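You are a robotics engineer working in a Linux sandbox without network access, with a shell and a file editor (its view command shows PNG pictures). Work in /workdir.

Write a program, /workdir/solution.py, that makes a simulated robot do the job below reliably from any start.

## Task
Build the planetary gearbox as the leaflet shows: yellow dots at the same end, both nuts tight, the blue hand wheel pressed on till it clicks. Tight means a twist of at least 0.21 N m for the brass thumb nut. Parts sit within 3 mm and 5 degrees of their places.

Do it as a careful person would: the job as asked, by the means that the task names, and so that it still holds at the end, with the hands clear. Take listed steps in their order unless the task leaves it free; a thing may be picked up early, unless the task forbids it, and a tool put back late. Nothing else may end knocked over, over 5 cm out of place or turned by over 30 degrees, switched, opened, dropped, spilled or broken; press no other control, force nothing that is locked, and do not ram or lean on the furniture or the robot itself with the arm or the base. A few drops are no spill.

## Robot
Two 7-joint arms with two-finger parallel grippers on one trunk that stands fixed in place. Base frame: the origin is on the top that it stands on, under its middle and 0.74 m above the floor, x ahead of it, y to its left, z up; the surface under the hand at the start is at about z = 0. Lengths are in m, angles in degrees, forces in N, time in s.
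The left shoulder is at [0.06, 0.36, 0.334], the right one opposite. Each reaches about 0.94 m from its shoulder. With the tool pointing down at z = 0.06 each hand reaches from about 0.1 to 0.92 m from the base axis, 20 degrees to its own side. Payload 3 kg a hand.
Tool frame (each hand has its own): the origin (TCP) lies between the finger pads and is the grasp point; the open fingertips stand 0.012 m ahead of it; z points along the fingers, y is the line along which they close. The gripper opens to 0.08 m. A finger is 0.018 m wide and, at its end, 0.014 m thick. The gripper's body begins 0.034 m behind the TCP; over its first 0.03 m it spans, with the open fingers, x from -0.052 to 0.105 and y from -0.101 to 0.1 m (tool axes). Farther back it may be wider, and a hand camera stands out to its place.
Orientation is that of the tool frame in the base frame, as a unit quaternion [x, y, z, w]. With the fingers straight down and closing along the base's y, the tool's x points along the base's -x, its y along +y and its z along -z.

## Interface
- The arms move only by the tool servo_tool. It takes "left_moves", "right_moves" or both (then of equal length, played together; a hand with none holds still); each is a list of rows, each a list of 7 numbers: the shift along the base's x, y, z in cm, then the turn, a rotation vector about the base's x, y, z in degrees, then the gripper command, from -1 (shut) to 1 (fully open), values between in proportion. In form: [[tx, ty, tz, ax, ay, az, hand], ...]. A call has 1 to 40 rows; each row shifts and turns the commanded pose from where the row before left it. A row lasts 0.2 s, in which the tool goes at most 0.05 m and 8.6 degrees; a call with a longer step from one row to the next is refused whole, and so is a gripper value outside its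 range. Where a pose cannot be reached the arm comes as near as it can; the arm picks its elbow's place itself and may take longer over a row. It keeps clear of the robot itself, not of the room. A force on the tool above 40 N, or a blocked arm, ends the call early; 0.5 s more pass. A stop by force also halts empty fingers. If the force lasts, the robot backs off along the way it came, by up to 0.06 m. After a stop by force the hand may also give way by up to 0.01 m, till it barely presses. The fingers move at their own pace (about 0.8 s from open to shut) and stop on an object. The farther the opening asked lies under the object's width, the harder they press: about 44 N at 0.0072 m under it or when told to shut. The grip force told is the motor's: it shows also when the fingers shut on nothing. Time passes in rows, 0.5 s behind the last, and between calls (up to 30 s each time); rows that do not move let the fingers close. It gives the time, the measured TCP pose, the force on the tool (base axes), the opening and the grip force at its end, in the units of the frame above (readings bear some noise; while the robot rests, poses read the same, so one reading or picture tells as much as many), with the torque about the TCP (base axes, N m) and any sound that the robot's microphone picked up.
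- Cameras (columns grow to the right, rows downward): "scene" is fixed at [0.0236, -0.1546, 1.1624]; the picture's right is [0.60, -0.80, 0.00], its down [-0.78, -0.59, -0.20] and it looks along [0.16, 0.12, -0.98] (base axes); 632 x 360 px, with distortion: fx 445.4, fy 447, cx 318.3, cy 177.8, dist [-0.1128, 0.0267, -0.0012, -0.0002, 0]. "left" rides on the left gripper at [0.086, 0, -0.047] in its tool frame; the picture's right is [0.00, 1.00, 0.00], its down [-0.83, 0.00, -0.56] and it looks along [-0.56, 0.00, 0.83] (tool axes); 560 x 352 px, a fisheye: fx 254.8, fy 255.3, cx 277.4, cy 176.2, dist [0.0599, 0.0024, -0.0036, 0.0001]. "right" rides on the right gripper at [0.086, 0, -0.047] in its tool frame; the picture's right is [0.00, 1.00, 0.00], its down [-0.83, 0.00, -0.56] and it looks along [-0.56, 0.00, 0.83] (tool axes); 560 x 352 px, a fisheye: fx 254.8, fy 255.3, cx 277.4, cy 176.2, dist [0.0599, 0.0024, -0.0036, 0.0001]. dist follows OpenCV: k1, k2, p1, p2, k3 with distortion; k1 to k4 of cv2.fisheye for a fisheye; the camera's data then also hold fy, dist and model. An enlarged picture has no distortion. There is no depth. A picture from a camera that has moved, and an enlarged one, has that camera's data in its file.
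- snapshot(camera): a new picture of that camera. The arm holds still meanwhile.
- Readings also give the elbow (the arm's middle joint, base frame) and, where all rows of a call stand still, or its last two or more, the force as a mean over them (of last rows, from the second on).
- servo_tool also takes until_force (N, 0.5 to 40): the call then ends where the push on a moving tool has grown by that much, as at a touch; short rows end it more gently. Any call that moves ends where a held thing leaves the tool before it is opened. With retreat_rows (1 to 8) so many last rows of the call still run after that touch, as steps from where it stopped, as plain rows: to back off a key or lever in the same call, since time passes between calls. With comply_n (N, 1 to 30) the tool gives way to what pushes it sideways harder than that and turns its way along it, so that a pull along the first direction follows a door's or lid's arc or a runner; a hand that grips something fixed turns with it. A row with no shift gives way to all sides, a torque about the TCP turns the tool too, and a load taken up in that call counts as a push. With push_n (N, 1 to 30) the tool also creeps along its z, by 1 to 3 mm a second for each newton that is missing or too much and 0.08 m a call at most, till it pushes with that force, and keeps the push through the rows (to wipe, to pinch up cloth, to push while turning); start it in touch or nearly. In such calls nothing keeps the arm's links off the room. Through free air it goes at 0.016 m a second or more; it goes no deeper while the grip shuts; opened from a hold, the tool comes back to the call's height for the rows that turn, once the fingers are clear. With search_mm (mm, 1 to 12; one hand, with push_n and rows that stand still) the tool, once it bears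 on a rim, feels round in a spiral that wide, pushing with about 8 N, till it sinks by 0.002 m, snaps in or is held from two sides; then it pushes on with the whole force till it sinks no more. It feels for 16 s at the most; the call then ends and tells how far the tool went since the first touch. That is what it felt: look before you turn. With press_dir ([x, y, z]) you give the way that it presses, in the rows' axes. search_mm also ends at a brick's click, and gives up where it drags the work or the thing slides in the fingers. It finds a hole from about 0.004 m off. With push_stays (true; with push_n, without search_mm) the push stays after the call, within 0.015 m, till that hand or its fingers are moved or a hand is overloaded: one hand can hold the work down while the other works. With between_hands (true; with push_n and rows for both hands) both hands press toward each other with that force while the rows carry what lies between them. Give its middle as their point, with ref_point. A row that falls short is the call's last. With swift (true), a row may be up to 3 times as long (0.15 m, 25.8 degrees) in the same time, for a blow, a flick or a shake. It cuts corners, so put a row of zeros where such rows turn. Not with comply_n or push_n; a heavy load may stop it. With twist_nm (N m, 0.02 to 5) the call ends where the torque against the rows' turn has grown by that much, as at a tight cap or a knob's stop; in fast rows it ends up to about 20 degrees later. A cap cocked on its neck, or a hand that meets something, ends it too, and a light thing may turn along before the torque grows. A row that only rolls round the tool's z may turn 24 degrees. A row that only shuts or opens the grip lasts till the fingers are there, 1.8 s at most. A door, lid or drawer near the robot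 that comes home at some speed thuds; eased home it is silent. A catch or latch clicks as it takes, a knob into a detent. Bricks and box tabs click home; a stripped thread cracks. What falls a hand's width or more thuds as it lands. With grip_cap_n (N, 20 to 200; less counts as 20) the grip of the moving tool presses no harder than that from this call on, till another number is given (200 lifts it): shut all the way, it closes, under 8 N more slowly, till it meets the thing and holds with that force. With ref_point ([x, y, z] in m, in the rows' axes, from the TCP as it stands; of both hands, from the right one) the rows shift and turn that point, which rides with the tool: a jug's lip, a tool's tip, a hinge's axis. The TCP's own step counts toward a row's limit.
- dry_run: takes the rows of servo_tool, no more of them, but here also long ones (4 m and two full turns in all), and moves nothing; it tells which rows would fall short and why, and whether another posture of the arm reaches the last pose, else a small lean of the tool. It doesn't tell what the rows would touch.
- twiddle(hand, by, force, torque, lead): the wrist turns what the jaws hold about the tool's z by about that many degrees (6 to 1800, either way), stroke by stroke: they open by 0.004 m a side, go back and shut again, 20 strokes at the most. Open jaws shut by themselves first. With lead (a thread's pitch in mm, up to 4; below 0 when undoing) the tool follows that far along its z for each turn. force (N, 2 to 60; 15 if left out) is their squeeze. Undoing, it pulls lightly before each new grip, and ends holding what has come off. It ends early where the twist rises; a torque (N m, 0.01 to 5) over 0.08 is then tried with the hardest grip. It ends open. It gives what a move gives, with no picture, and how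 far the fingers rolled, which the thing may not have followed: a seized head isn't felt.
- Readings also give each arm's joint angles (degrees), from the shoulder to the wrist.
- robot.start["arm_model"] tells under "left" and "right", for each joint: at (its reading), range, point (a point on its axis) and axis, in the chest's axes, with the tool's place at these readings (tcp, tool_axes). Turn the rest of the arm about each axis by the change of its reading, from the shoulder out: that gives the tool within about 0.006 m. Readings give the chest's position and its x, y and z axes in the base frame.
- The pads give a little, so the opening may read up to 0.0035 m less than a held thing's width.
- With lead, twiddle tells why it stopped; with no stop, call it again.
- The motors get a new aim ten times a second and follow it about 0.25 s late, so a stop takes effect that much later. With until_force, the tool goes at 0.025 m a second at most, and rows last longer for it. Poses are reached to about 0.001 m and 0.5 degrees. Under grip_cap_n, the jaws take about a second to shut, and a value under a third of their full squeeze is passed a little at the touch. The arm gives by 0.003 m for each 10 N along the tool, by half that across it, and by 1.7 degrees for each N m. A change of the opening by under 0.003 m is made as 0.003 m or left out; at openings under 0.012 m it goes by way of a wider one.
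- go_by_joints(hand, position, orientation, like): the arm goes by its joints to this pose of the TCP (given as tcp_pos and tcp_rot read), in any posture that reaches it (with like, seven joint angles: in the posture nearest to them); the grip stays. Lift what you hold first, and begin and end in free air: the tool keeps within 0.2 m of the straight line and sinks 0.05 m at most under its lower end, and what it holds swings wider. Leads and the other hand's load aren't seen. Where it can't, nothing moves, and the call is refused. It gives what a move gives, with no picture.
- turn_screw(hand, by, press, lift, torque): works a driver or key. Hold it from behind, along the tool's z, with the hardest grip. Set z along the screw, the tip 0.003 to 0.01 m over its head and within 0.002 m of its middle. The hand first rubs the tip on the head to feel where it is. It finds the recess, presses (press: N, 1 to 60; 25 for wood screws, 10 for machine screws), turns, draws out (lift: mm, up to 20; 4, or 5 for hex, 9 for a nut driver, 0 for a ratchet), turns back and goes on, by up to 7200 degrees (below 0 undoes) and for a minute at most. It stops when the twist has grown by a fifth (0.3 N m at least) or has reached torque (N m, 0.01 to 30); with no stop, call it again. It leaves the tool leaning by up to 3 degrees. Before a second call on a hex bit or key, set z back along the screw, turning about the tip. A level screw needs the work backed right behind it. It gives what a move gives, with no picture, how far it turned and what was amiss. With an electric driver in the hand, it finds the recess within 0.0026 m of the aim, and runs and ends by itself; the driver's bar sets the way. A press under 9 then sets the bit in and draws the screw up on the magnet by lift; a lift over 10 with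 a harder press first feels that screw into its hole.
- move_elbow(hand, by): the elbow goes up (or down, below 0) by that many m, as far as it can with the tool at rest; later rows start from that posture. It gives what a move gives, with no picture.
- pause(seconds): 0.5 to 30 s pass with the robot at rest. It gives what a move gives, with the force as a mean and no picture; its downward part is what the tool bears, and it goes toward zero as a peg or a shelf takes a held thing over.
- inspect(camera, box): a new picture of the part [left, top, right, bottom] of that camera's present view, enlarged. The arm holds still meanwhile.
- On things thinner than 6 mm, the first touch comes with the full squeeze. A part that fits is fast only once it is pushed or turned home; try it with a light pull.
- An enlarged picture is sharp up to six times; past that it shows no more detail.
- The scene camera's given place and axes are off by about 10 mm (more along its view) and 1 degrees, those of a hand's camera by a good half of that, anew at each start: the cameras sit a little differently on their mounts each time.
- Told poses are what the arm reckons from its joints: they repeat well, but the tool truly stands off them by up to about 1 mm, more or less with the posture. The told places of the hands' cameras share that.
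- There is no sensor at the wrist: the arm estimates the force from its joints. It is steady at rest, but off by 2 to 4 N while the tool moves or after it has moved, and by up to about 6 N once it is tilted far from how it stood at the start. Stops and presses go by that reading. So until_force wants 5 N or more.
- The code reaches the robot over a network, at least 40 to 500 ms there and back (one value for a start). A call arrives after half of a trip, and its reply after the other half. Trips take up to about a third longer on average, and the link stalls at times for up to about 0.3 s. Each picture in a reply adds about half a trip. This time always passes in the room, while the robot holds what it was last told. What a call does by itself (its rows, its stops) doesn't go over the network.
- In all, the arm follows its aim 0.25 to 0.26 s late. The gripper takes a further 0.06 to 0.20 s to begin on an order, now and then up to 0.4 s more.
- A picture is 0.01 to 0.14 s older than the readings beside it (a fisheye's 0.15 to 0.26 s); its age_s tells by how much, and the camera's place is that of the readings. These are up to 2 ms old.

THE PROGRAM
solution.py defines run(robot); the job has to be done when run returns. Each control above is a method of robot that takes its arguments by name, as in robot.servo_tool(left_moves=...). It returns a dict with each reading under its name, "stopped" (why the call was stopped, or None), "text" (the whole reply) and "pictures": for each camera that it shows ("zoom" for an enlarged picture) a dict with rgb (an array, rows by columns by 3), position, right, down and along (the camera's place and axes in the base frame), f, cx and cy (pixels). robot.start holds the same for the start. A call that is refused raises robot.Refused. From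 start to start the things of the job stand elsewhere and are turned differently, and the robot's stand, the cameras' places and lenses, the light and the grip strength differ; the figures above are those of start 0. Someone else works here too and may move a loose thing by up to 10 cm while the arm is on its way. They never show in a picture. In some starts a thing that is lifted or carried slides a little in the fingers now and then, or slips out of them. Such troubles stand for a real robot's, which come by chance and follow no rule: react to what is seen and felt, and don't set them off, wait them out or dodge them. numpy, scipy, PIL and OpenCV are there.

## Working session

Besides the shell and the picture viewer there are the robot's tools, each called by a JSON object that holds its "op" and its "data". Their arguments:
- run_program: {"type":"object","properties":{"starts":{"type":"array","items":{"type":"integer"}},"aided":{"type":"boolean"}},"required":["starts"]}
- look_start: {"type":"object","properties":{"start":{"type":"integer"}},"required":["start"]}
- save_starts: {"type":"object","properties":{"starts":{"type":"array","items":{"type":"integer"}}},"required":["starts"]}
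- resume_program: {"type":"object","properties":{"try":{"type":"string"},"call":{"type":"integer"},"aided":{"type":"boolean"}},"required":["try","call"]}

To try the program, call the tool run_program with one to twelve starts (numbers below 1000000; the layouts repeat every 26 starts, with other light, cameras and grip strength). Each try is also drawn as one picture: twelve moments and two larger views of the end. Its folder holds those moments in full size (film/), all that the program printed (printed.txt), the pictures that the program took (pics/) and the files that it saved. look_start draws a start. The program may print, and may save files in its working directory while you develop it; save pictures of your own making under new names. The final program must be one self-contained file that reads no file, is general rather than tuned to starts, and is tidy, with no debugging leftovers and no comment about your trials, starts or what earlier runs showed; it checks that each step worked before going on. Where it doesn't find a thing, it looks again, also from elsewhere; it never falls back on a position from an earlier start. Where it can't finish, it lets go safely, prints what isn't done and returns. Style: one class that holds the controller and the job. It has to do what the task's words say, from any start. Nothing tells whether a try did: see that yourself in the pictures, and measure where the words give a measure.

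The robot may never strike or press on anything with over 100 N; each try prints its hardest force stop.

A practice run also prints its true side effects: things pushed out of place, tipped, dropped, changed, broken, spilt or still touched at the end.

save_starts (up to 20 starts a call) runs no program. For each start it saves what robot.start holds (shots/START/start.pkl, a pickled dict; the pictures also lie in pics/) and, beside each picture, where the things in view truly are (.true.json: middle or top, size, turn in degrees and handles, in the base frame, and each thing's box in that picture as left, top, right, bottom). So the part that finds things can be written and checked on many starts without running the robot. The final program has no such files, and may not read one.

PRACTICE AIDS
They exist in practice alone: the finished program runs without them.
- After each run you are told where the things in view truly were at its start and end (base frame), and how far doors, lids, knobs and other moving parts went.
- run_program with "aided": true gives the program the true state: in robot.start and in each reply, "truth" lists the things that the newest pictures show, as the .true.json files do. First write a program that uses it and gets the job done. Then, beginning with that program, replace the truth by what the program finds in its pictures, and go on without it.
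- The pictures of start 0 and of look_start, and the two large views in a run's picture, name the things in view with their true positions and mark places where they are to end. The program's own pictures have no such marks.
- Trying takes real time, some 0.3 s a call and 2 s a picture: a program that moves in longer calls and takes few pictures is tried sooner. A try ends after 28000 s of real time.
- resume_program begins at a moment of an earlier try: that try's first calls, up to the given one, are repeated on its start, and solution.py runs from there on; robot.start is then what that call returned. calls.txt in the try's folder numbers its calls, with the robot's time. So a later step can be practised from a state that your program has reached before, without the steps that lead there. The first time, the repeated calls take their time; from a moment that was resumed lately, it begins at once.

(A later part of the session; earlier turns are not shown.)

```bash
cd /workdir; cat src/d_survey.py src/e_plan.py
```

```text
    # ------------------------------------------------------------ finding things

    def robot_in(self, view):
        """The pixels of a view that the robot itself may cover."""
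        covered = np.zeros(view.rgb.shape[:2], np.uint8)
        own = np.c_[self.ball_centres(self.link_poses(view.hand, view.joints[view.hand]))[0], ARM_BALLS[:, 4]]
        balls = np.r_[self.robot_balls(view.hand, view.joints[self.other(view.hand)]), own[ARM_LINKS < 4]]
        shell = unit(lattice(*[(-1, -0.4, 0.4, 1)] * 3))
        fingers = np.r_[FINGER_POINTS + [0.004, 0, 0.004], FINGER_POINTS - [0.004, 0.004, 0], FINGER_POINTS + [0, 0.012, 0.004]]
        clouds = [ball[:3] + (ball[3] + 0.006) * shell for ball in balls]
        clouds += [carry(view.tool, (fingers + [0, view.opening / 2, 0]) * [1, side, 1]) for side in (-1, 1)]
        for cloud in clouds:
            cloud = cloud[carry(inverse(self.camera(view)), cloud)[:, 2] > 0.03]
            if len(cloud):
                cv2.fillConvexPoly(covered, cv2.convexHull(self.project(view, cloud).astype(np.int32)), 1)
        return covered > 0

    def table_in(self, view):
        """The cells of the map that a view shows, and those of them that are bare table."""
        grey = np.log(cv2.GaussianBlur(view.rgb, (0, 0), 1.6).mean(2) + 10)
        red, _, blue = cv2.split(np.log(cv2.GaussianBlur(view.rgb, (0, 0), 2.5) + 6))
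        plain = np.ones(grey.shape, bool)
        for channel, limit in ((grey, 0.007), (red - blue, 0.004)):
            slope = np.hypot(cv2.Sobel(channel, -1, 1, 0), cv2.Sobel(channel, -1, 0, 1)) / 8
            plain &= slope < limit + 2.5 * np.percentile(slope, 25)
        layers = np.dstack([~self.robot_in(view), ndimage.binary_erosion(plain), grey]).astype(np.float32)
        seen, plain, grey = cv2.split(self.sample(layers, self.project(view, MAP_POINTS)))
        seen = (seen > 0.9) & (length(MAP_POINTS[..., :2] - self.camera(view)[:2, 3]) < 0.55)
        labels, count = ndimage.label(ndimage.binary_opening(seen & (plain > 0.9)))
        trusted = labels[(self.bare & (MAP_X < 0.46) | MAP_MIDDLE) & (labels > 0)]
        if not len(trusted):
            return seen, labels < 0
        shades = ndimage.mean(grey, labels, np.arange(count + 1))
        table = (np.bincount(trusted, minlength=count + 1) > 250) & (np.abs(shades - np.median(shades[trusted])) < 0.45)
        return seen, table[labels]

    def map_table(self, view):
        """Adds a view to the map, and sets the side wall where the bare table is last seen."""
        seen, bare = self.table_in(view)
        self.seen |= seen
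        self.bare |= bare
        front = MAP_X[:, 0] < 0.5
        shown, open_ = self.seen[front].sum(0), ndimage.binary_erosion(self.bare[front], np.ones((1, 7))).sum(0)
        ends = (MAP_Y[0] < -0.5) & ((shown < 40) | (open_ < 0.25 * shown))
        self.wall_y = min(MAP_Y[0, ends].max(), -0.52)
        return bare

    def spot(self, view, bare, kinds=PARTS):
        """Everything in a view that looks like a part, with a score each."""
        if bare.sum() < 1000:
            return []
        eye, level, cell = self.camera(view)[:3, 3], 0.018, 0.9 * MM
        table = MAP_POINTS[bare]
        corner = table[:, :2].min(0) - 0.02
        cells = ((table[:, :2].max(0) + 0.02 - corner) / cell).astype(int)
        slopes = self.slopes(self.from_above(view, level, corner, cell, cells), 0.9)
        white = np.median(self.sample(view.rgb, self.project(view, table[None, ::17]))[0], 0)
        found = []
        for kind in kinds:
            part = PARTS[kind]
            z, _, radii = part.mark
            gain = (eye[2] - level) / (eye[2] - z * MM)
            radii = np.array(radii) * MM * gain / cell
            u, v = np.meshgrid(*[np.arange(-int(radii.max()) - 2, int(radii.max()) + 3)] * 2)
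            rings = np.clip(1 - np.abs(np.hypot(u, v) - radii[:, None, None]), 0, 1)
            rings = (rings / rings.sum((1, 2), keepdims=True)).mean(0) / (u * u + v * v + 1e-9)
            scores = (cv2.filter2D(slopes[..., 0], -1, rings * (u * u - v * v))
                      + cv2.filter2D(slopes[..., 1], -1, rings * 2 * u * v))
            for peak in np.argwhere((scores > 0.55) & (scores == cv2.dilate(scores, np.ones((15, 15))))):
                mark = eye + (np.r_[corner + peak * cell, level] - eye) / gain
                if self.tint_misfit(view, kind, mark, white) > 1:
                    continue
                pose, score = upright(mark * [1, 1, 0]), scores[tuple(peak)]
                if part.radius > 0.04:
                    pose, score = self.fit_to_mark(view, kind, mark)
                if score > (0.78 if part.radius < 0.04 else 0.7 if part.mark[1][0] else 0.5) and self.bare_share(bare, pose, part.radius) > 0.35:
                    found.append(SimpleNamespace(kind=kind, pose=pose, score=score))
        return found

    def tint(self, view, centre, radius, white):
        """Redness, blueness and brightness of a level ring, against the table's colour."""
        ring = self.project(view, centre + radius * MM * heading(np.arange(0, 360, 15)))
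        red, green, blue = (np.median(self.sample(view.rgb, ring[None])[0], 0) + 2) / (white + 2)
        total = red + green + blue
        return np.array([(red - green) / total, (blue - green) / total, np.log(total / 3)])

    def tint_misfit(self, view, kind, mark, white):
        """Under one where the colours round a mark are those of its part."""
        return max(np.max(np.abs(self.tint(view, mark, radius, white) - TINTS[name][0]) / TINTS[name][1])
                   for radius, name in PARTS[kind].tints)

    def fit_to_mark(self, view, kind, mark):
        """The pose of a large part whose rim or yellow dot is known, and how well its edges fit."""
        z, offset, _ = PARTS[kind].mark
        yaws = np.arange(0, 360, 3.0 if offset[0] else 360.0)
        pose = self.search(view, kind, upright(mark - turn('z', yaws) @ [*offset, z] * MM, yaws), 2 * MM, 1.2 * MM)
        fit = self.refine(view, kind, pose, (0.01, 0.01, 0.01, 0.1, 0.1, 5), width=2.5 * MM)
        centre = self.on_level(view, self.project(view, carry(fit.pose, np.array([[0, 0, z * MM]])))[0], z * MM)
        shown = len(self.visible_edges(view, kind, fit.pose)) / len(PARTS[kind].edges)
        return upright(centre * [1, 1, 0], yaw_of(fit.pose)), (fit.support + 0.15) * min(1, shown / 0.5)

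    def bare_share(self, bare, pose, radius):
        """On what share of its sides a thing has bare table next to it."""
        around = pose[:3, 3] + (radius + np.array([0.01, 0.02, 0.03]))[:, None, None] * heading(np.arange(0, 360, 10))
        return self.sample(bare.astype(np.float32), (around[..., 1::-1] - MAP_CORNER[::-1]) / MAP_CELL).max(0).mean()

    def overlap(self, a, b):
        """Whether two parts would stand in each other."""
        first, second = self.columns_of(a.kind, a.pose), self.columns_of(b.kind, b.pose)
        return (cdist(first[:, :2], second[:, :2]) - first[:, 2:3] - second[:, 2]).min() < -0.004

    def take_stock(self, sightings):
        """Adds parts to the list of loose ones, the large and the clear ones first."""
        for part in sorted(sightings, key=lambda part: -part.score - (PARTS[part.kind].radius > 0.04)):
            others = self.loose + [SimpleNamespace(kind='base', pose=self.base)]
            if part.kind in self.missing() and not any(self.overlap(part, other) for other in others):
                self.loose.append(part)

    def forget(self, part):
        self.loose = [other for other in self.loose if other is not part]

    def missing(self):
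        """The kinds of part of which some are neither built in nor seen on the table."""
        known = ['base'] + [part.kind for part in self.loose] + [kind for kind, _ in self.fitted]
        return [kind for kind, part in PARTS.items() if known.count(kind) < part.count]

    def explained(self, margin):
        """The cells of the map at or near a known part or the robot's feet."""
        feet = [(*arm.shoulder[:2], 0.11, 0, 0) for arm in self.arms.values()] + [(0, 0, 0.09, 0, 0)]
        cells = np.zeros(MAP_SHAPE, np.uint8)
        for x, y, radius, _, _ in np.r_[self.columns(), feet]:
            row, column = np.round(([x, y] - MAP_CORNER) / MAP_CELL).astype(int).tolist()
            cv2.circle(cells, (column, row), int((radius + margin) / MAP_CELL), 1, -1)
        return cells > 0

    def map_clutter(self):
        """Distances to the other things on the bench: low ones in front, and leaflets that lean back."""
        taken = ndimage.binary_opening(~self.bare & ~self.explained(0.018) & (MAP_X > 0.12), iterations=3)
        labels = ndimage.label(taken)[0]
        taken = (taken & (np.bincount(labels.ravel()) > 1500)[labels])[::2, ::2]
        cell = 2 * MAP_CELL
        heights = np.minimum(0.065, 2.5 * cell * ndimage.distance_transform_edt(taken))
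        for row in range(int(0.46 / cell), len(taken)):
            before = ndimage.maximum_filter1d(heights[row - 1], 1 if row % 3 else 3)
            heights[row] = taken[row] * np.minimum(before + 1.2 * cell, 0.3)
        self.clutter = ndimage.distance_transform_edt(heights[..., None] <= cell * np.arange(81) + 0.001, cell)

    # ------------------------------------------------------------ looking round

    def viewpoints(self, hand, point, distance, leans):
        """Free tool poses from which the camera faces a point, the steepest first."""
        lean, yaw = lattice(leans, sorted(np.arange(-180, 180, 20), key=abs)).T
        poses = pointing_down([0, 0, 0], yaw, lean)
        poses = shifted(poses, point - carry(poses @ self.arms[hand].mount, np.array([[0, 0.1 * -distance, distance]]))[:, 0])
        return poses[np.minimum(*self.hand_gap(hand, poses, 0.08, self.columns())) > 0.03]

    def go_to_one(self, hand, poses, among):
        """Goes to whichever of the first few reachable poses suits the arm best."""
        options = []
        for pose in poses:
            found = self.posture(hand, [pose])
            if found and self.travel_gap(hand, found[1])[0] > 0.02:
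                options.append((found[0] + 0.02 * len(options), found[1]))
            if len(options) >= among:
                break
        for _, joints in sorted(options, key=lambda option: option[0])[:3]:
            if self.travel(hand, joints):
                return not self.servo(hand, self.still(hand, 1))
        return False

    def wide_view(self, hands, place, shuffled=False):
        """A view of the table round a place, by the first hand that gets there, or None."""
        point = np.array([*place[:2], 0.0])
        for hand, distance in [(hand, distance) for distance in (0.37, 0.28) for hand in hands]:
            self.park(self.other(hand))
            self.arms[hand].opening = 0.0 if self.arms[hand].load else 0.08
            poses = self.viewpoints(hand, point, distance, (34, 20, 6, -8))
            if self.go_to_one(hand, self.random.permutation(poses) if shuffled else poses, 3 if shuffled else 12):
                return self.look(hand, point, 0.61 * distance)
        return None

    @staticmethod
    def hands_for(place):
        return HANDS if place[1] > -0.05 else HANDS[::-1]

    def doubtful_places(self):
        """Places worth another look: things not made out, then table not seen, then anywhere."""
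        inside = (MAP_Y > self.wall_y + 0.03) & (MAP_Y < 0.5) & (MAP_X > 0.04) & (MAP_X < self.wall_x - 0.04)
        unknown = ndimage.binary_opening(~self.bare & ~self.explained(0.018) & inside, iterations=3)
        labels, count = ndimage.label(unknown)
        sizes = np.bincount(labels.ravel())
        places = [MAP_POINTS[labels == k].mean(0) for k in range(1, count + 1) if sizes[k] < 6000]
        unseen = ndimage.distance_transform_edt(unknown & ~self.seen)
        while unseen.max() > 6:
            places.append(MAP_POINTS[np.unravel_index(unseen.argmax(), MAP_SHAPE)])
            unseen[length(MAP_POINTS - places[-1]) < 0.15] = 0
        return places + list(self.random.permutation(lattice((0.2, 0.45), np.arange(self.wall_y + 0.15, 0.4, 0.2), [0])))

    def look_again(self, enough, first=()):
        """Takes further views of the table, and hands them out one by one, till there is enough."""
        visited = []
        while not enough() and len(visited) < 16:
            fresh = [place for place in [*first, *self.doubtful_places()]
                     if all(length(place - old) > 0.06 for old in visited)]
            if not fresh:
                return
            visited.append(fresh[0])
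            view = self.wide_view(self.hands_for(fresh[0]), fresh[0], shuffled=len(visited) > 1)
            if view:
                yield view

    def look_over_table(self):
        """Takes wide views with both cameras, as they are told to sit."""
        for hand in HANDS:
            for place in SURVEY[hand]:
                view = self.wide_view([hand], place) if place[1] > self.wall_y - 0.03 else None
                if view:
                    self.views.append(view)
                    self.map_table(view)

    def find_base(self, near=()):
        """Finds the base in the wide views or, when it has been moved, in new ones near its old place."""
        sightings = [base for view in ([] if near else self.views)
                     for base in self.spot(view, self.table_in(view)[1], ['base'])]
        for view in self.look_again(lambda: sightings, near):
            self.views.append(view)
            sightings += self.spot(view, self.map_table(view), ['base'])
        if not sightings:
            raise Stuck('the base was not found')
        self.base = max(sightings, key=lambda base: base.score).pose
        self.note('base found', self.base[:3, 3] * 1000, yaw_of(self.base))

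    def find_parts(self):
        """Reads the views again with the measured cameras, and looks further for what they lack."""
        self.seen[:], self.bare[:] = False, False
        self.take_stock([part for view in self.views for part in self.spot(view, self.map_table(view))])
        for view in self.look_again(lambda: not self.missing()):
            self.take_stock(self.spot(view, self.map_table(view), self.missing()))
        self.map_clutter()

    def shots_of_base(self, hand):
        """The base's pose in a camera's axes, seen from unlike tool poses."""
        centre = self.base[:3, 3] + [0, 0, 0.02]
        self.park(self.other(hand))
        poses, shots = self.viewpoints(hand, centre, 0.25, (0, 28, -14)), []
        for attempt in range(8):
            if len(shots) == 5 or not len(poses):
                break
            novelty = np.min([np.full(len(poses), 9.0)] + [length((poses - shot.tool)[:, :3, :3].reshape(-1, 9))
                                                           for shot in shots], 0)
            poses = poses[np.argsort(-novelty, kind='stable')]
            if not self.go_to_one(hand, poses, 3):
                break
            view = self.look(hand, centre, 0.125)
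            poses = poses[length((poses - view.tool)[:, :3, :3].reshape(-1, 9)) > 0.1]
            pose = self.search(view, 'base', self.base @ upright([0, 0, 0], np.arange(-6, 7, 1.5)), 0.035, 1.5 * MM)
            for width in (6 * MM, 2 * MM):
                fit = self.refine(view, 'base', pose, (0.02, 0.02, 0.02, 3, 3, 5), width=width)
                pose = fit.pose
            if fit.support > 0.55:
                spread = inverse(fit.weight + np.eye(6)) + np.diag([0.0004] * 3 + [0.002] * 3) ** 2
                shots.append(SimpleNamespace(tool=view.tool, base=inverse(self.camera(view)) @ pose,
                                             weight=np.linalg.cholesky(inverse(spread)).T))
        return shots

    def calibrate(self, hand):
        """Measures how a camera sits on its hand, from views of the base."""
        arm = self.arms[hand]

        def misses(x, shots):
            mount, base = nudged(arm.told_mount, x[:6]), nudged(self.base, x[6:])
            return np.concatenate([x / [0.01, 0.01, 0.01, 0.02, 0.02, 0.02, 0.05, 0.05, 0.0001, 0.001, 0.001, 0.2]]
                                  + [shot.weight @ difference(shot.tool @ mount @ shot.base, base) for shot in shots])

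        for attempt in range(3):
            shots = self.shots_of_base(hand)
            fit = least_squares(misses, np.zeros(12), x_scale=0.001, loss='soft_l1', f_scale=2, args=[shots])
            self.note('calib', hand, len(shots), (fit.x * 1000).round(1), np.abs(fit.fun).max().round(1))
            if len(shots) >= (4 if attempt == 0 else 3) and np.abs(fit.fun).max() < 6:
                arm.mount, self.base = nudged(arm.told_mount, fit.x[:6]), on_table(nudged(self.base, fit.x[6:]))
                return
            self.find_base([self.base[:3, 3]])
        raise Stuck(f'the {hand} camera could not be measured')

    # ------------------------------------------------------------ choosing grips

    @staticmethod
    def is_round(kind):
        return not PARTS[kind].mark[1][0]

    def grips(self, kind, lean):
        """Tool poses on a part's own axes; a leaning tool keeps its fingertips as high."""
        slant, yaws = np.radians(lean), np.arange(0, 360, 10.0)
        height = PARTS[kind].grip[1] + 12 * (np.cos(slant) - 1) + 9 * abs(np.sin(slant))
        yaws = yaws if self.is_round(kind) else yaws[np.abs(np.sin(np.radians(yaws))) < 0.55]
        return pointing_down([0, 0, height * MM], yaws, lean)

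    @staticmethod
    def wide_opening(kind):
        return min(0.08, (PARTS[kind].grip[0] + 16) * MM)

    @staticmethod
    def slack_opening(kind):
        return (PARTS[kind].grip[0] + 6) * MM

    def stations(self, hand, tools, opening, columns, rise, slide=0.0):
        """Of some tool poses, those that the arm can go down to from above, or to within slide."""
        stop, (parts, room) = np.zeros(len(tools)), self.hand_gap(hand, tools, opening, columns, PARKED)
        for height in np.arange(2 * MM, slide + MM, 2 * MM):
            blocked = parts < 2 * MM
            if blocked.any():
                stop[blocked] = height
                parts[blocked] = self.hand_gap(hand, raised(tools[blocked], height), opening, columns, PARKED)[0]
        room = np.minimum(room, self.hand_gap(hand, raised(tools, rise), opening, columns, PARKED)[1])
        found = {}
        for k in np.flatnonzero((parts > 1.2 * MM) & (room > 3 * MM)):
            best = self.posture(hand, [raised(tools[k], rise), raised(tools[k], stop[k])], PARKED)
            if best:
                tight = 2 * max(0, 1 - parts[k] / 0.012) ** 2 + 3 * max(0, 1 - room[k] / 0.025) ** 2
                found[k] = SimpleNamespace(cost=best[0] + tight + stop[k] / 0.02, joints=best[1], tool=tools[k], stop=stop[k])
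        return found

    def table_stations(self, hand, part, grips):
        return self.stations(hand, part.pose @ grips, self.wide_opening(part.kind), self.columns(without=part), OVER_TABLE)

    def seat_stations(self, hand, step, grips):
        """The stations at a step's seat; for a nut, those with room to turn are the better ones."""
        found = self.stations(hand, self.base @ step.seat @ grips, self.slack_opening(step.kind), self.columns(),
                              OVER_POSTS - step.seat[2, 3], step.slide)
        if step.kind == 'thumb nut':
            for k, station in found.items():
                room = sum(np.cumprod([(k + way * n) % len(grips) in found for n in range(1, 7)]).sum() for way in (1, -1))
                station.cost += 3 * (1 - room / 12) + 10 * (1 + station.tool[2, 2])
        return found

    def plan(self, parts, step, seats):
        """The best way to take up one of some parts: for its seat, or to set it down in a better place first.

        seats keeps the stations at the seat for each hand and lean.
        """
        options = []
        for lean in (0, 15, -15, 30, -30, 45):
            grips = self.grips(step.kind, lean)
            for part, hand in [(part, hand) for part in parts for hand in self.hands_for(part.pose[:3, 3])]:
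                picks = self.table_stations(hand, part, grips)
                if picks and (hand, lean) not in seats:
                    seats[hand, lean] = self.seat_stations(hand, step, grips)
                for k, pick in picks.items():
                    onward = min([put.cost + length(pick.joints - put.joints) / 400 + (lean / 15) ** 2
                                  for n, put in seats[hand, lean].items() if n == k or self.is_round(step.kind)] + [DETOUR])
                    options.append(SimpleNamespace(cost=pick.cost + onward + abs(lean) / 30, part=part, hand=hand,
                                                   grip=grips[k], joints=pick.joints, detour=onward == DETOUR))
                if min([option.cost for option in options] + [np.inf]) < 4 + abs(lean) / 10:
                    return min(options, key=lambda option: option.cost)
        return min(options, key=lambda option: option.cost, default=None)

    def holds(self, load):
        """The tool poses on the axes of a held part, for each way that the part may be turned."""
        return upright([0, 0, 0], np.arange(0, 360, 10.0 if self.is_round(load.kind) else 360.0)) @ inverse(load.pose)

    def resting_place(self, hand, step):
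        """A station over free table for the held part, from where it can be taken to its seat, or None."""
        load, seats, options = self.arms[hand].load, {}, []
        size = PARTS[load.kind].radius
        places = lattice(np.arange(0.16, 0.45, 0.03), np.arange(-0.6, 0.3, 0.03), [0.02])
        free = np.minimum(self.column_gap(places[:, None] * [1, 1, 0], 0, self.columns()) - size,
                          self.robot_gap(hand, places[:, None], 0, PARKED) - size)
        unknown = ndimage.binary_opening(~self.bare & ~self.explained(0.018), iterations=3)
        open_table = MAP_CELL * ndimage.distance_transform_edt(~unknown)
        free = np.minimum(free, open_table[tuple(((places[:, :2] - MAP_CORNER) / MAP_CELL).astype(int).T)] - size)
        handy = length(places[:, :2] - [0.36, -0.1]) - 8 * np.minimum(free, 0.04)
        handy[free < 0.012] = np.inf
        for attempt in range(14):
            if np.isinf(handy.min()) or min([cost for cost, _ in options] + [np.inf]) < 7:
                break
            place = places[handy.argmin()] * [1, 1, 0]
            handy[length(places - place) < 0.05] += 0.3
            for yaw in (0,) if self.is_round(load.kind) else (0, 90, 180, 270):
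                part = SimpleNamespace(kind=load.kind, pose=upright(place, yaw))
                downs = self.table_stations(hand, part, self.holds(load))
                onward = self.plan([part], step, seats) if downs else None
                if onward and not onward.detour:
                    down = min(downs.values(), key=lambda station: station.cost)
                    down.part = part
                    options.append((down.cost + onward.cost, down))
        return min(options, key=lambda option: option[0], default=(0, None))[1]
```

```bash
cd /workdir; cat src/f_handle.py; cat dev/dbg.py dev/job.py
```

```text
    # ------------------------------------------------------------ taking and setting down

    def set_opening(self, hand, opening):
        self.arms[hand].opening = opening
        self.servo(hand, self.still(hand, 1))

    def grips_part(self, hand, kind):
        return -3.6 * MM < self.now[hand + '_width'] - PARTS[kind].grip[0] * MM < 1 * MM

    def rise(self, hand, height):
        """Takes the tool straight up to a height."""
        arm = self.arms[hand]
        return self.move(hand, raised(arm.aim, max(height - arm.aim[2, 3], 0.0)), 0.1, rest=1)

    def push(self, hand, force, seconds, rows=(), **options):
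        """Pushes straight down, giving way sideways."""
        rows = list(rows) or self.still(hand, int(np.clip(seconds / 0.2, 2, 35)))
        if not self.servo(hand, rows, push_n=force, press_dir=[0, 0, -1], **(options or {'comply_n': 2})):
            self.arms[hand].aim = raised(self.tool(hand), -GIVE * max(self.now[hand + '_force'][2], 0.0))

    def let_go(self, hand, opening, height):
        """Eases any push, opens the fingers and takes them straight up to a height."""
        arm, tool = self.arms[hand], self.tool(hand)
        eased = raised(arm.aim, max(tool[2, 3] - arm.aim[2, 3], 0.0))
        rows = self.rows(hand, eased) + self.still(hand, 1)
        arm.load, arm.opening = None, opening
        self.servo(hand, rows + self.still(hand, 2))
        self.rise(hand, height)
        arm.aim = self.tool(hand)

    def look_closely(self, hand, part):
        """Measures a loose part from the hand over it, and tells whether it is there."""
        size = PARTS[part.kind]
        view = self.look(hand, part.pose[:3, 3] + [0, 0, size.height / 2], size.radius + 0.025)
        yaws = np.zeros(1) if self.is_round(part.kind) else np.arange(-8, 9, 2.0)
        blockers = [self.columns(without=part)]
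        pose = self.search(view, part.kind, part.pose @ upright([0, 0, 0], yaws), 0.015, 0.6 * MM, blockers)
        fit = self.refine(view, part.kind, pose, (0.005, 0.005, 0.0003, 0.2, 0.2, 4 if len(yaws) > 1 else 0.01), blockers=blockers)
        self.note('close', part.kind, (fit.pose - part.pose)[:3, 3] * 1000, fit.support)
        if fit.support > 0.4:
            part.pose = on_table(fit.pose)
        return fit.support > 0.4

    def pick(self, plan):
        """Takes a part up from the table, if it is there and the hand gets at it."""
        hand, part, arm = plan.hand, plan.part, self.arms[plan.hand]
        opening = self.wide_opening(part.kind)
        self.park(self.other(hand))
        if not self.travel(hand, plan.joints):
            return
        self.set_opening(hand, opening)
        if not self.look_closely(hand, part):
            self.forget(part)
            self.last_seen = [part.pose[:3, 3]]
            return
        tool = part.pose @ plan.grip
        if min(self.hand_gap(hand, tool[None], opening, self.columns(without=part))) < 0.5 * MM or not self.can_reach(hand, tool):
            return
        stopped = self.move(hand, raised(tool, 0.03), 0.1) or self.move(hand, tool, 0.025, until_force=9)
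        self.note('at grip', (self.tool(hand) - tool)[:3, 3] * 1000, stopped)
        if length((self.tool(hand) - tool)[:3, 3]) > 2 * MM:
            self.refused.append((hand, plan.joints))
            self.rise(hand, tool[2, 3] + OVER_TABLE)
            return
        self.set_opening(hand, 0.0)
        self.note('gripped', self.now[hand + '_width'] * 1000, self.now[hand + '_grasp_force'], self.now[hand + '_force'])
        if not self.grips_part(hand, part.kind):
            self.let_go(hand, opening, tool[2, 3] + OVER_TABLE)
            return
        held = inverse(self.tool(hand)) @ part.pose
        held[1, 3] = 0
        arm.load = SimpleNamespace(kind=part.kind, pose=held, detour=plan.detour,
                                   source=SimpleNamespace(joints=plan.joints, tool=tool, part=part))
        self.forget(part)
        self.rise(hand, tool[2, 3] + OVER_TABLE)

    def still_holds(self, hand):
        """Whether the part is still in the fingers; if not, the hand opens."""
        arm = self.arms[hand]
        if self.grips_part(hand, arm.load.kind):
            return True
        self.note('LOST', self.now[hand + '_width'])
        self.last_seen = list(np.linspace(self.tool(hand)[:3, 3] * [1, 1, 0], arm.load.source.part.pose[:3, 3], 3))
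        self.let_go(hand, self.wide_opening(arm.load.kind), 0.14)
        return False

    def measure_load(self, hand):
        """Measures how the part sits in the fingers, and gives how far that is from what was thought."""
        load = self.arms[hand].load
        held = self.tool(hand) @ load.pose
        size = PARTS[load.kind]
        view = self.look(hand, held[:3, 3] + [0, 0, size.height / 2], size.radius + 0.012)
        yaws = np.zeros(1) if self.is_round(load.kind) else np.arange(-12, 13.0)
        pose = self.search(view, load.kind, held @ upright([0, 0, 0], yaws), 0.004, 0.4 * MM)
        fit = self.refine(view, load.kind, pose, (0.002, 0.002, 0.0005, 1, 1, 5 if len(yaws) > 1 else 0.01), prior=held)
        self.note('in hand', difference(held, fit.pose) * [1000, 1000, 1000, 57, 57, 57], fit.support)
        load.pose = inverse(view.tool) @ fit.pose
        return length(difference(held, fit.pose) * [1, 1, 1, 0.04, 0.04, 0.04])

    def set_down(self, hand, down):
        """Sets the held part on the table at a station."""
        load = self.arms[hand].load
        load.pose = inverse(down.tool) @ down.part.pose
        if not self.travel(hand, down.joints) or not self.still_holds(hand):
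            return
        self.servo(hand, self.still(hand, 1))
        self.measure_load(hand)
        goal = down.part.pose @ inverse(load.pose)
        if not self.can_reach(hand, goal):
            return
        self.move(hand, raised(goal, 0.015), 0.1)
        self.move(hand, raised(goal, -0.004), 0.01, until_force=6)
        if self.still_holds(hand):
            self.loose.append(down.part)
            self.let_go(hand, self.wide_opening(load.kind), goal[2, 3] + OVER_TABLE)

    # ------------------------------------------------------------ building

    def measure_base(self, hand):
        """Measures the base from the hand over it, and tells whether it is where it was."""
        load = self.arms[hand].load
        view = self.look(hand, self.base[:3, 3] + [0, 0, 0.012], 0.13)
        blockers = [self.columns_of(kind, self.base @ seat) for kind, seat in self.fitted]
        if load:
            blockers.append(self.columns_of(load.kind, view.tool @ load.pose))
        fit = self.refine(view, 'base', self.base, (0.002, 0.002, 0.0005, 0.15, 0.15, 1), blockers=blockers, width=2.5 * MM)
        if fit.support < 0.75:
            pose = self.search(view, 'base', self.base @ upright([0, 0, 0], np.arange(-6, 7.0)), 0.015, 1 * MM, blockers)
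            moved = self.refine(view, 'base', pose, (0.003, 0.003, 0.0005, 0.15, 0.15, 2), blockers=blockers, width=2 * MM)
            fit = moved if moved.support > fit.support + 0.1 else fit
        self.note('base', difference(self.base, fit.pose) * [1000, 1000, 1000, 57, 57, 57], fit.support)
        if fit.support > 0.5:
            self.base = on_table(fit.pose)
        return fit.support > 0.5

    def line_up(self, hand, step):
        """Brings the held part just over its place; gives its station there, or None."""
        load = self.arms[hand].load
        stations = {} if load.detour else self.seat_stations(hand, step, self.holds(load))
        if not stations:
            down = self.resting_place(hand, step)
            if down is None:
                raise Stuck(f'there is no way to take the {load.kind} to its place')
            self.set_down(hand, down)
            return None
        station = min(stations.values(), key=lambda station: station.cost)
        self.note('station', station.cost, station.stop * 1000, station.joints.round())
        load.pose = inverse(station.tool) @ self.base @ step.seat
        if not self.travel(hand, station.joints) or self.servo(hand, self.still(hand, 1)) or not self.still_holds(hand):
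            return None
        before = self.base
        slid = self.measure_load(hand)
        if not self.measure_base(hand):
            self.find_base([self.base[:3, 3]])
            return None
        station.tool = self.base @ step.seat @ inverse(load.pose)
        if slid > 3 * MM or apart(before, self.base) > 3 * MM or not self.can_reach(hand, raised(station.tool, station.stop)):
            return None
        self.move(hand, raised(station.tool, step.entry + 0.004), 0.08, rest=2)
        return station

    def height_over(self, hand, station):
        return (self.tool(hand) - station.tool)[2, 3]

    def report(self, hand, station, name):
        self.note(name, np.r_[(self.tool(hand) - station.tool)[:3, 3] * 1000, difference(station.tool, self.tool(hand))[3:] * 57.3],
                  self.now[hand + '_force'], self.now[hand + '_wrist_torque'], self.now[hand + '_width'] * 1000)

    def rocking(self, hand, kind, angle):
        """Rows that turn the tool to and fro about the upright, where it has room."""
        tool, (row,) = self.tool(hand), self.still(hand, 1)
        free = np.minimum(*self.hand_gap(hand, swung(tool, [angle, -angle]), PARTS[kind].grip[0] * MM, self.columns())) > 1 * MM
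        return [[*row[:5], side * way * angle / 4, row[6]] for side in np.array([1, -1])[free] for way in [1] * 4 + [-1] * 4]

    def lower(self, hand, step, station):
        """Lets a part down over its pin or posts, and tells whether it went as far as it goes freely."""
        stalls, end = 0, station.stop + FREE_END.get(step.kind, 1.3 * MM)
        while stalls < 5 and self.grips_part(hand, step.kind):
            height = self.height_over(hand, station)
            entered = height < step.entry - 4 * MM
            if stalls and entered:
                self.push(hand, 4 + 2 * stalls, 2, self.rocking(hand, step.kind, 12 if self.is_round(step.kind) else 1))
            elif stalls == 1:
                self.push(hand, 8, 1, search_mm=3)
            elif stalls:
                return False
            elif entered and station.stop:
                self.move(hand, raised(self.tool(hand), station.stop - height), 0.015, until_force=15, comply_n=2)
                self.arms[hand].aim = self.tool(hand)
            else:
                self.push(hand, 6, 1.2 if station.stop else (height - end) / 0.01 + 1.0)
            self.report(hand, station, f'down{stalls}')
            if self.height_over(hand, station) < end:
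                return self.grips_part(hand, step.kind)
            stalls = stalls + 1 if height - self.height_over(hand, station) < 1.5 * MM else 0
        return False

    def swing(self, hand):
        """The least and the greatest turn about the upright that the hand round a nut has room for."""
        ends, roll = [], self.arms[hand].limits[6]
        for way in (-1, 1):
            angles, joints, end = way * np.arange(4, 250, 4), self.joints(hand), 0
            poses = swung(self.link_poses(hand, joints)[0, 7], angles)
            gaps = np.minimum(*self.hand_gap(hand, poses, self.slack_opening('thumb nut'), self.columns()))
            for angle, pose, gap in zip(angles, poses, gaps):
                joints = self.follow(hand, joints, pose)
                if (gap < 2 * MM or self.limit_room(hand, joints) < 1 or not roll[0] + 15 < joints[6] < roll[1] - 15
                        or self.agility(hand, joints)[0] < 0.035 or self.arm_gap(hand, joints)[0] < 0.006):
                    break
                end = angle
            ends.append(end)
        spare = max(ends[1] - ends[0] - 264, 0) / 2
        return ends[0] + spare, ends[1] - spare

    def turning(self, hand, pose, angle):
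        """Rows that turn the tool from a pose about the upright; those of a plain roll may be long."""
        rolls = pose[2, 2] < -0.999
        count = max(int(np.ceil(abs(angle) / (23.9 if rolls else 8))), 1)
        axis = -pose[:3, 2] if rolls else np.array([0, 0, 1.0])
        return [[0, 0, 0, *(axis * angle / count).tolist(), self.arms[hand].opening / 0.04 - 1]] * count

    def twist(self, hand, angle):
        """The twist against screwing in that the wrist reads at rest, after a small turn."""
        self.servo(hand, self.turning(hand, self.arms[hand].aim, angle) + self.still(hand, 2))
        return self.now[hand + '_wrist_torque'][2]

    def tighten(self, hand, room, near_end):
        """Grips a nut and turns it on in small steps, and tells whether it is tight."""
        free = np.mean([self.twist(hand, angle) for angle in (-1, 2, -1)])
        self.set_opening(hand, 0.0)
        step = min(6.0, room / 4)
        twists, steps = [], int(min(room, 120) / step)
        while len(twists) < steps and (near_end or len(twists) < 3 or np.mean(twists[-3:]) > 0.08):
            twists.append(self.twist(hand, -step) - free)
            if len(twists) >= 3 and np.mean(twists[-3:]) > TIGHT:
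                self.twist(hand, -min(12, room - step * len(twists)))
                self.note('twists', free, np.array(twists), self.now[hand + '_wrist_torque'])
                return self.grips_part(hand, 'thumb nut')
        self.note('twists', free, np.array(twists))
        return False

    def screw_down(self, hand, station):
        """Runs a nut down its thread stroke by stroke, and tells whether it ends tight."""
        arm, (low, high) = self.arms[hand], self.swing(hand)
        start, turned, resists = frame(self.tool(hand)[:3, 3], station.tool[:3, :3]), 0.0, False
        self.note('swing', low, high)

        def angle():
            return (yaw_of(self.tool(hand)) - yaw_of(start) - (low + high) / 2 + 180) % 360 - 180 + (low + high) / 2

        while turned < 360 * (THREAD / PITCH + 3) and high - low > 10 and self.grips_part(hand, 'thumb nut'):
            if angle() > low + 8:
                resists = self.servo(hand, self.turning(hand, arm.aim, low - angle()), twist_nm=0.22)
            turned += (high if turned else 0.0) - angle() + 1e-6
            if resists or turned < 300: self.report(hand, station, f'stroke {turned:.0f} {self.joints(hand).round()}')
            lower = raised(swung(start, angle()), -min(turned / 360 * PITCH, start[2, 3] - station.tool[2, 3]))
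            arm.opening = self.slack_opening('thumb nut')
            rows = self.still(hand, 1) + self.rows(hand, lower) + self.turning(hand, lower, high - angle())
            if resists or turned > 360 * (THREAD / PITCH + 1):
                self.servo(hand, rows)
                if self.tighten(hand, high - low, turned > 360 * (THREAD / PITCH - 0.8)):
                    return True
            else:
                rows += self.still(hand, 1)
                arm.opening = 0.0
                self.servo(hand, rows + self.still(hand, 1))
        return False

    def press_on(self, hand):
        """Presses the wheel onto its shaft, and tells whether it clicked."""
        for force in (25, 30):
            self.push(hand, force, 1.6, comply_n=4)
            self.note('press', self.now[hand + '_force'], self.now.get('heard'))
            if any(sound in str(self.now.get('heard')) for sound in ('snap', 'click')):
                return True
        return False

    def seen_over_seat(self, hand, step):
        """How high over its seat a picture shows a part, or None where it shows none."""
        seat, size = self.base @ step.seat, PARTS[step.kind]
        view = self.look(hand, seat[:3, 3] + [0, 0, size.height / 2], size.radius + 0.03)
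        blockers = [self.columns_of('base', self.base)[:6], self.columns()[self.columns()[:, 3] > 0.005]]
        spread = (0.001, 0.001, 0.002, 1, 1, 0.01 if self.is_round(step.kind) else 1)
        fit = self.refine(view, step.kind, seat, spread, blockers=blockers)
        if fit.support < 0.65:
            for height in np.arange(3 * MM, step.entry, 3 * MM):
                higher = self.refine(view, step.kind, raised(seat, height), spread, blockers=blockers)
                fit = higher if higher.support > max(fit.support + 0.05, 0.6) else fit
        self.note('seated', difference(seat, fit.pose) * [1000, 1000, 1000, 57, 57, 57], fit.support)
        return (fit.pose - seat)[2, 3] if fit.support > 0.45 else None

    def place(self, hand, step):
        """Puts the held part in its seat and makes it fast, and tells whether that is done."""
        station = self.line_up(hand, step)
        if station is None:
            return False
        self.report(hand, station, 'above')
        clear = station.tool[2, 3] - step.seat[2, 3] + OVER_POSTS
        for attempt in range(4):
            home = self.lower(hand, step, station)
            height = self.height_over(hand, station)
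            if not home and (height > step.entry - 4 * MM or not self.grips_part(hand, step.kind)) and not attempt:
                self.rise(hand, clear)
                return False
            if home and step.kind == 'thumb nut':
                home = self.screw_down(hand, station)
            elif home and step.kind == 'hand wheel':
                home = self.press_on(hand)
            self.let_go(hand, self.slack_opening(step.kind), clear)
            seen = self.seen_over_seat(hand, step)
            fastened = home or step.kind not in ('thumb nut', 'hand wheel')
            if home if seen is None else seen < 2.5 * MM and fastened:
                return True
            self.take_again(hand, step, station, height if seen is None else seen)
        raise Stuck(f'the {step.kind} does not go home')

    def take_again(self, hand, step, station, height):
        """Grips a part anew that hangs at some height over its seat."""
        before = self.base
        self.measure_base(hand)
        station.tool = self.base @ inverse(before) @ station.tool
        above = frame([*station.tool[:2, 3], self.tool(hand)[2, 3]], station.tool[:3, :3])
        self.move(hand, above)
        self.move(hand, raised(station.tool, max(height, station.stop if step.slide else 0.0)), 0.025, until_force=9)
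        self.set_opening(hand, 0.0)

    # ------------------------------------------------------------ the job

    def fetch(self, step):
        """Takes up a part for a step, looking for one first if need be."""
        for view in self.look_again(lambda: step.kind not in self.missing(), self.last_seen):
            self.take_stock(self.spot(view, self.map_table(view), self.missing()))
        parts = sorted((part for part in self.loose if part.kind == step.kind), key=lambda part: apart(part.pose, self.base))
        if not parts:
            raise Stuck(f'a {step.kind} was not found')
        plan = self.plan(parts, step, {})
        if plan is None:
            raise Stuck(f'no hand can get at a {step.kind}')
        self.note('PLAN', step.kind, plan.hand, plan.cost, plan.detour, plan.part.pose[:2, 3] * 1000, plan.joints.round())
        self.pick(plan)

    def build(self, step):
        self.refused = []
        for attempt in range(16):
            hand = next((hand for hand in HANDS if self.arms[hand].load and self.still_holds(hand)), None)
            if hand is None:
                self.fetch(step)
            elif self.place(hand, step):
                self.fitted.append((step.kind, step.seat))
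                return
        raise Stuck(f'the {step.kind} would not go on')

    def survey(self):
        """Finds the base, measures both cameras on it, and finds the parts."""
        self.look_over_table()
        self.find_base()
        for hand in HANDS[::-1]:
            self.calibrate(hand)
        self.find_parts()

    def withdraw(self):
        """Puts back what a hand still holds, and takes both hands clear."""
        for hand in HANDS:
            arm = self.arms[hand]
            self.refused = []
            if arm.load:
                self.rise(hand, OVER_POSTS + 0.03)
                self.set_down(hand, arm.load.source)
            if not arm.load and not arm.opening:
                self.let_go(hand, 0.08, self.tool(hand)[2, 3] + 0.05)
        for hand in HANDS:
            self.park(hand)

    def work(self):
        """Does the whole job, or tells what is left of it."""
        try:
            self.survey()
            for step in STEPS:
                self.build(step)
            print('The gearbox is built: both nuts are tight and the hand wheel has clicked.')
        except (Stuck, self.robot.Refused) as trouble:
            left = ', '.join(step.kind for step in STEPS[len(self.fitted):])
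            print(f'Stopped, because {trouble}. Not done: {left}.')
        self.withdraw()

import sys,time,pickle,os; sys.path.insert(0,'/workdir/dev')
from gb import *
np.set_printoptions(precision=2,suppress=True,linewidth=200)
class Counting:
    def __init__(s,r,n=0): s._r=r; s.n=n; s.start=r.start; s.Refused=r.Refused
    def __getattr__(s,k):
        f=getattr(s._r,k)
        def g(*a,**kw):
            try: r=f(*a,**kw)
            except s.Refused as e:
                print('REFUSED',k,np.round(kw.get('like',[]),0),str(e)[:200],file=s.log,flush=True); raise
            s.n+=1; s.last=r
            return r
        return g
STATE=('last_seen','arms','loose','fitted','base','seen','bare','wall_y')
class D(GearboxBuilder):
    quiet=False
    def __init__(s,robot,state=None):
        S=pickle.load(open(state,'rb')) if state else None
        r=Counting(robot,S['n'] if S else 0)
        if S: r.start=S['start']
        super().__init__(r); s.first=r.start; s.log=r.log=open('log.txt','w'); s.t0=time.time()
        if S:
            for k in S['keys']: setattr(s,k,S['keys'][k])
            s.now=robot.start; s.map_clutter()
    def note(s,*w):
        t=' '.join(str(np.round(x,2) if isinstance(x,(float,np.floating)) else x) for x in w)
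        print(f"[{s.robot.n} {s.now['time_s']:.0f}s {time.time()-s.t0:.0f}r]",t,file=s.log,flush=True)
    def save(s,name):
        first={k:v for k,v in s.first.items() if k!='truth'}
        pickle.dump(dict(n=s.robot.n,start=first,keys={k:getattr(s,k) for k in STATE}),open(name+'.pkl','wb')); s.note('saved',name,round(time.time()-s.t0))
    def survey(s):
        if s.base is None: super().survey(); s.note('survey',s.missing(),s.wall_y,s.base[:2,3]*1000,yaw_of(s.base)); s.save('s0')
    def build(s,step):
        i=[k for k,x in enumerate(STEPS) if x is step][0]
        if i<len(s.fitted): return
        if i>=getattr(s,'last',99): raise Stuck('dev stop')
        super().build(step); s.save(f's{i+1}')
    def look(s,*a,**k):
        v=super().look(*a,**k); v.n=s.robot.n; v.fits=[]; pass
        pickle.dump(dict(vars(v),rgb=v.rgb.astype(np.uint8),mount=s.arms[v.hand].mount),open(f'view{v.n:03d}.pkl','wb'))
        return v
    def refine(s,view,kind,pose,spread,prior=None,blockers=(),**k):
        f=super().refine(view,kind,pose,spread,prior,blockers,**k)
        view.fits=[x for x in view.fits if x[0]!=kind]+[(kind,f.pose,blockers)]
        im=np.ascontiguousarray(np.clip(view.rgb*min(2.5,200/np.percentile(view.rgb,97)),0,255).astype(np.uint8)[...,::-1])
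        for kd,p,bl in view.fits:
            for q in s.project(view,carry(p,s.visible_edges(view,kd,p,bl)[:,:3])): cv2.circle(im,tuple((q*16).round().astype(int).tolist()),14,(255,0,255) if kd=='base' else (0,255,0),-1,cv2.LINE_AA,4)
        cv2.putText(im,str(view.n),(4,22),0,.8,(255,255,255),2)
        cv2.imwrite(f'fit{view.n:03d}.jpg',im)
        return f
    def take_reply(s,hand,reply):
        if reply['stopped']: s.note('  stop:',reply['stopped'][:95])
        for k in reply:
            if 'sound' in k or 'hear' in k: s.note('  SOUND',k,reply[k])
        T=reply.get('truth') or []; T=T['things'] if isinstance(T,dict) else T
        known=s.__dict__.setdefault('known',[])
        for t in T:
            c=np.array(t.get('centre',[9,9,9]))
            if c[0]>5 or min(np.hypot(*(c[:2]-np.array(reply[h+'_tcp_pos'][:2]))) for h in HANDS)<.02 and c[2]>.035: continue
            if s.base is not None and np.hypot(*(c[:2]-s.base[:2,3]))<.08 and 'base' not in t['name']: continue
            if not any(n==t['name'] and length(c-p)<.006 for n,p in known):
                known.append((t['name'],c))
                if s.robot.n>14 and getattr(s,'watch',0): s.note('  TRUTH new',t['name'],c*1000,t.get('size'),'tcp',np.array(reply[hand+'_tcp_pos'])*1000)
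        s.watch=1
        return super().take_reply(hand,reply)
import sys; sys.path.insert(0,'/workdir/dev')
from dbg import *
def survey(b):
    b.park('right'); b.park('left')
    b.find_base()
    for hand in ('right','left'):
        b.calibrate(hand); b.note('base',b.base[:3,3]*1000,yaw_of(b.base))
    b.find_parts(); b.note(b.missing(),b.wall_y)
    b.save('s0')
def steps(b,last=19):
    for i in range(len(b.fitted),last):
        b.build(STEPS[i]); b.save(f's{i+1}')
```

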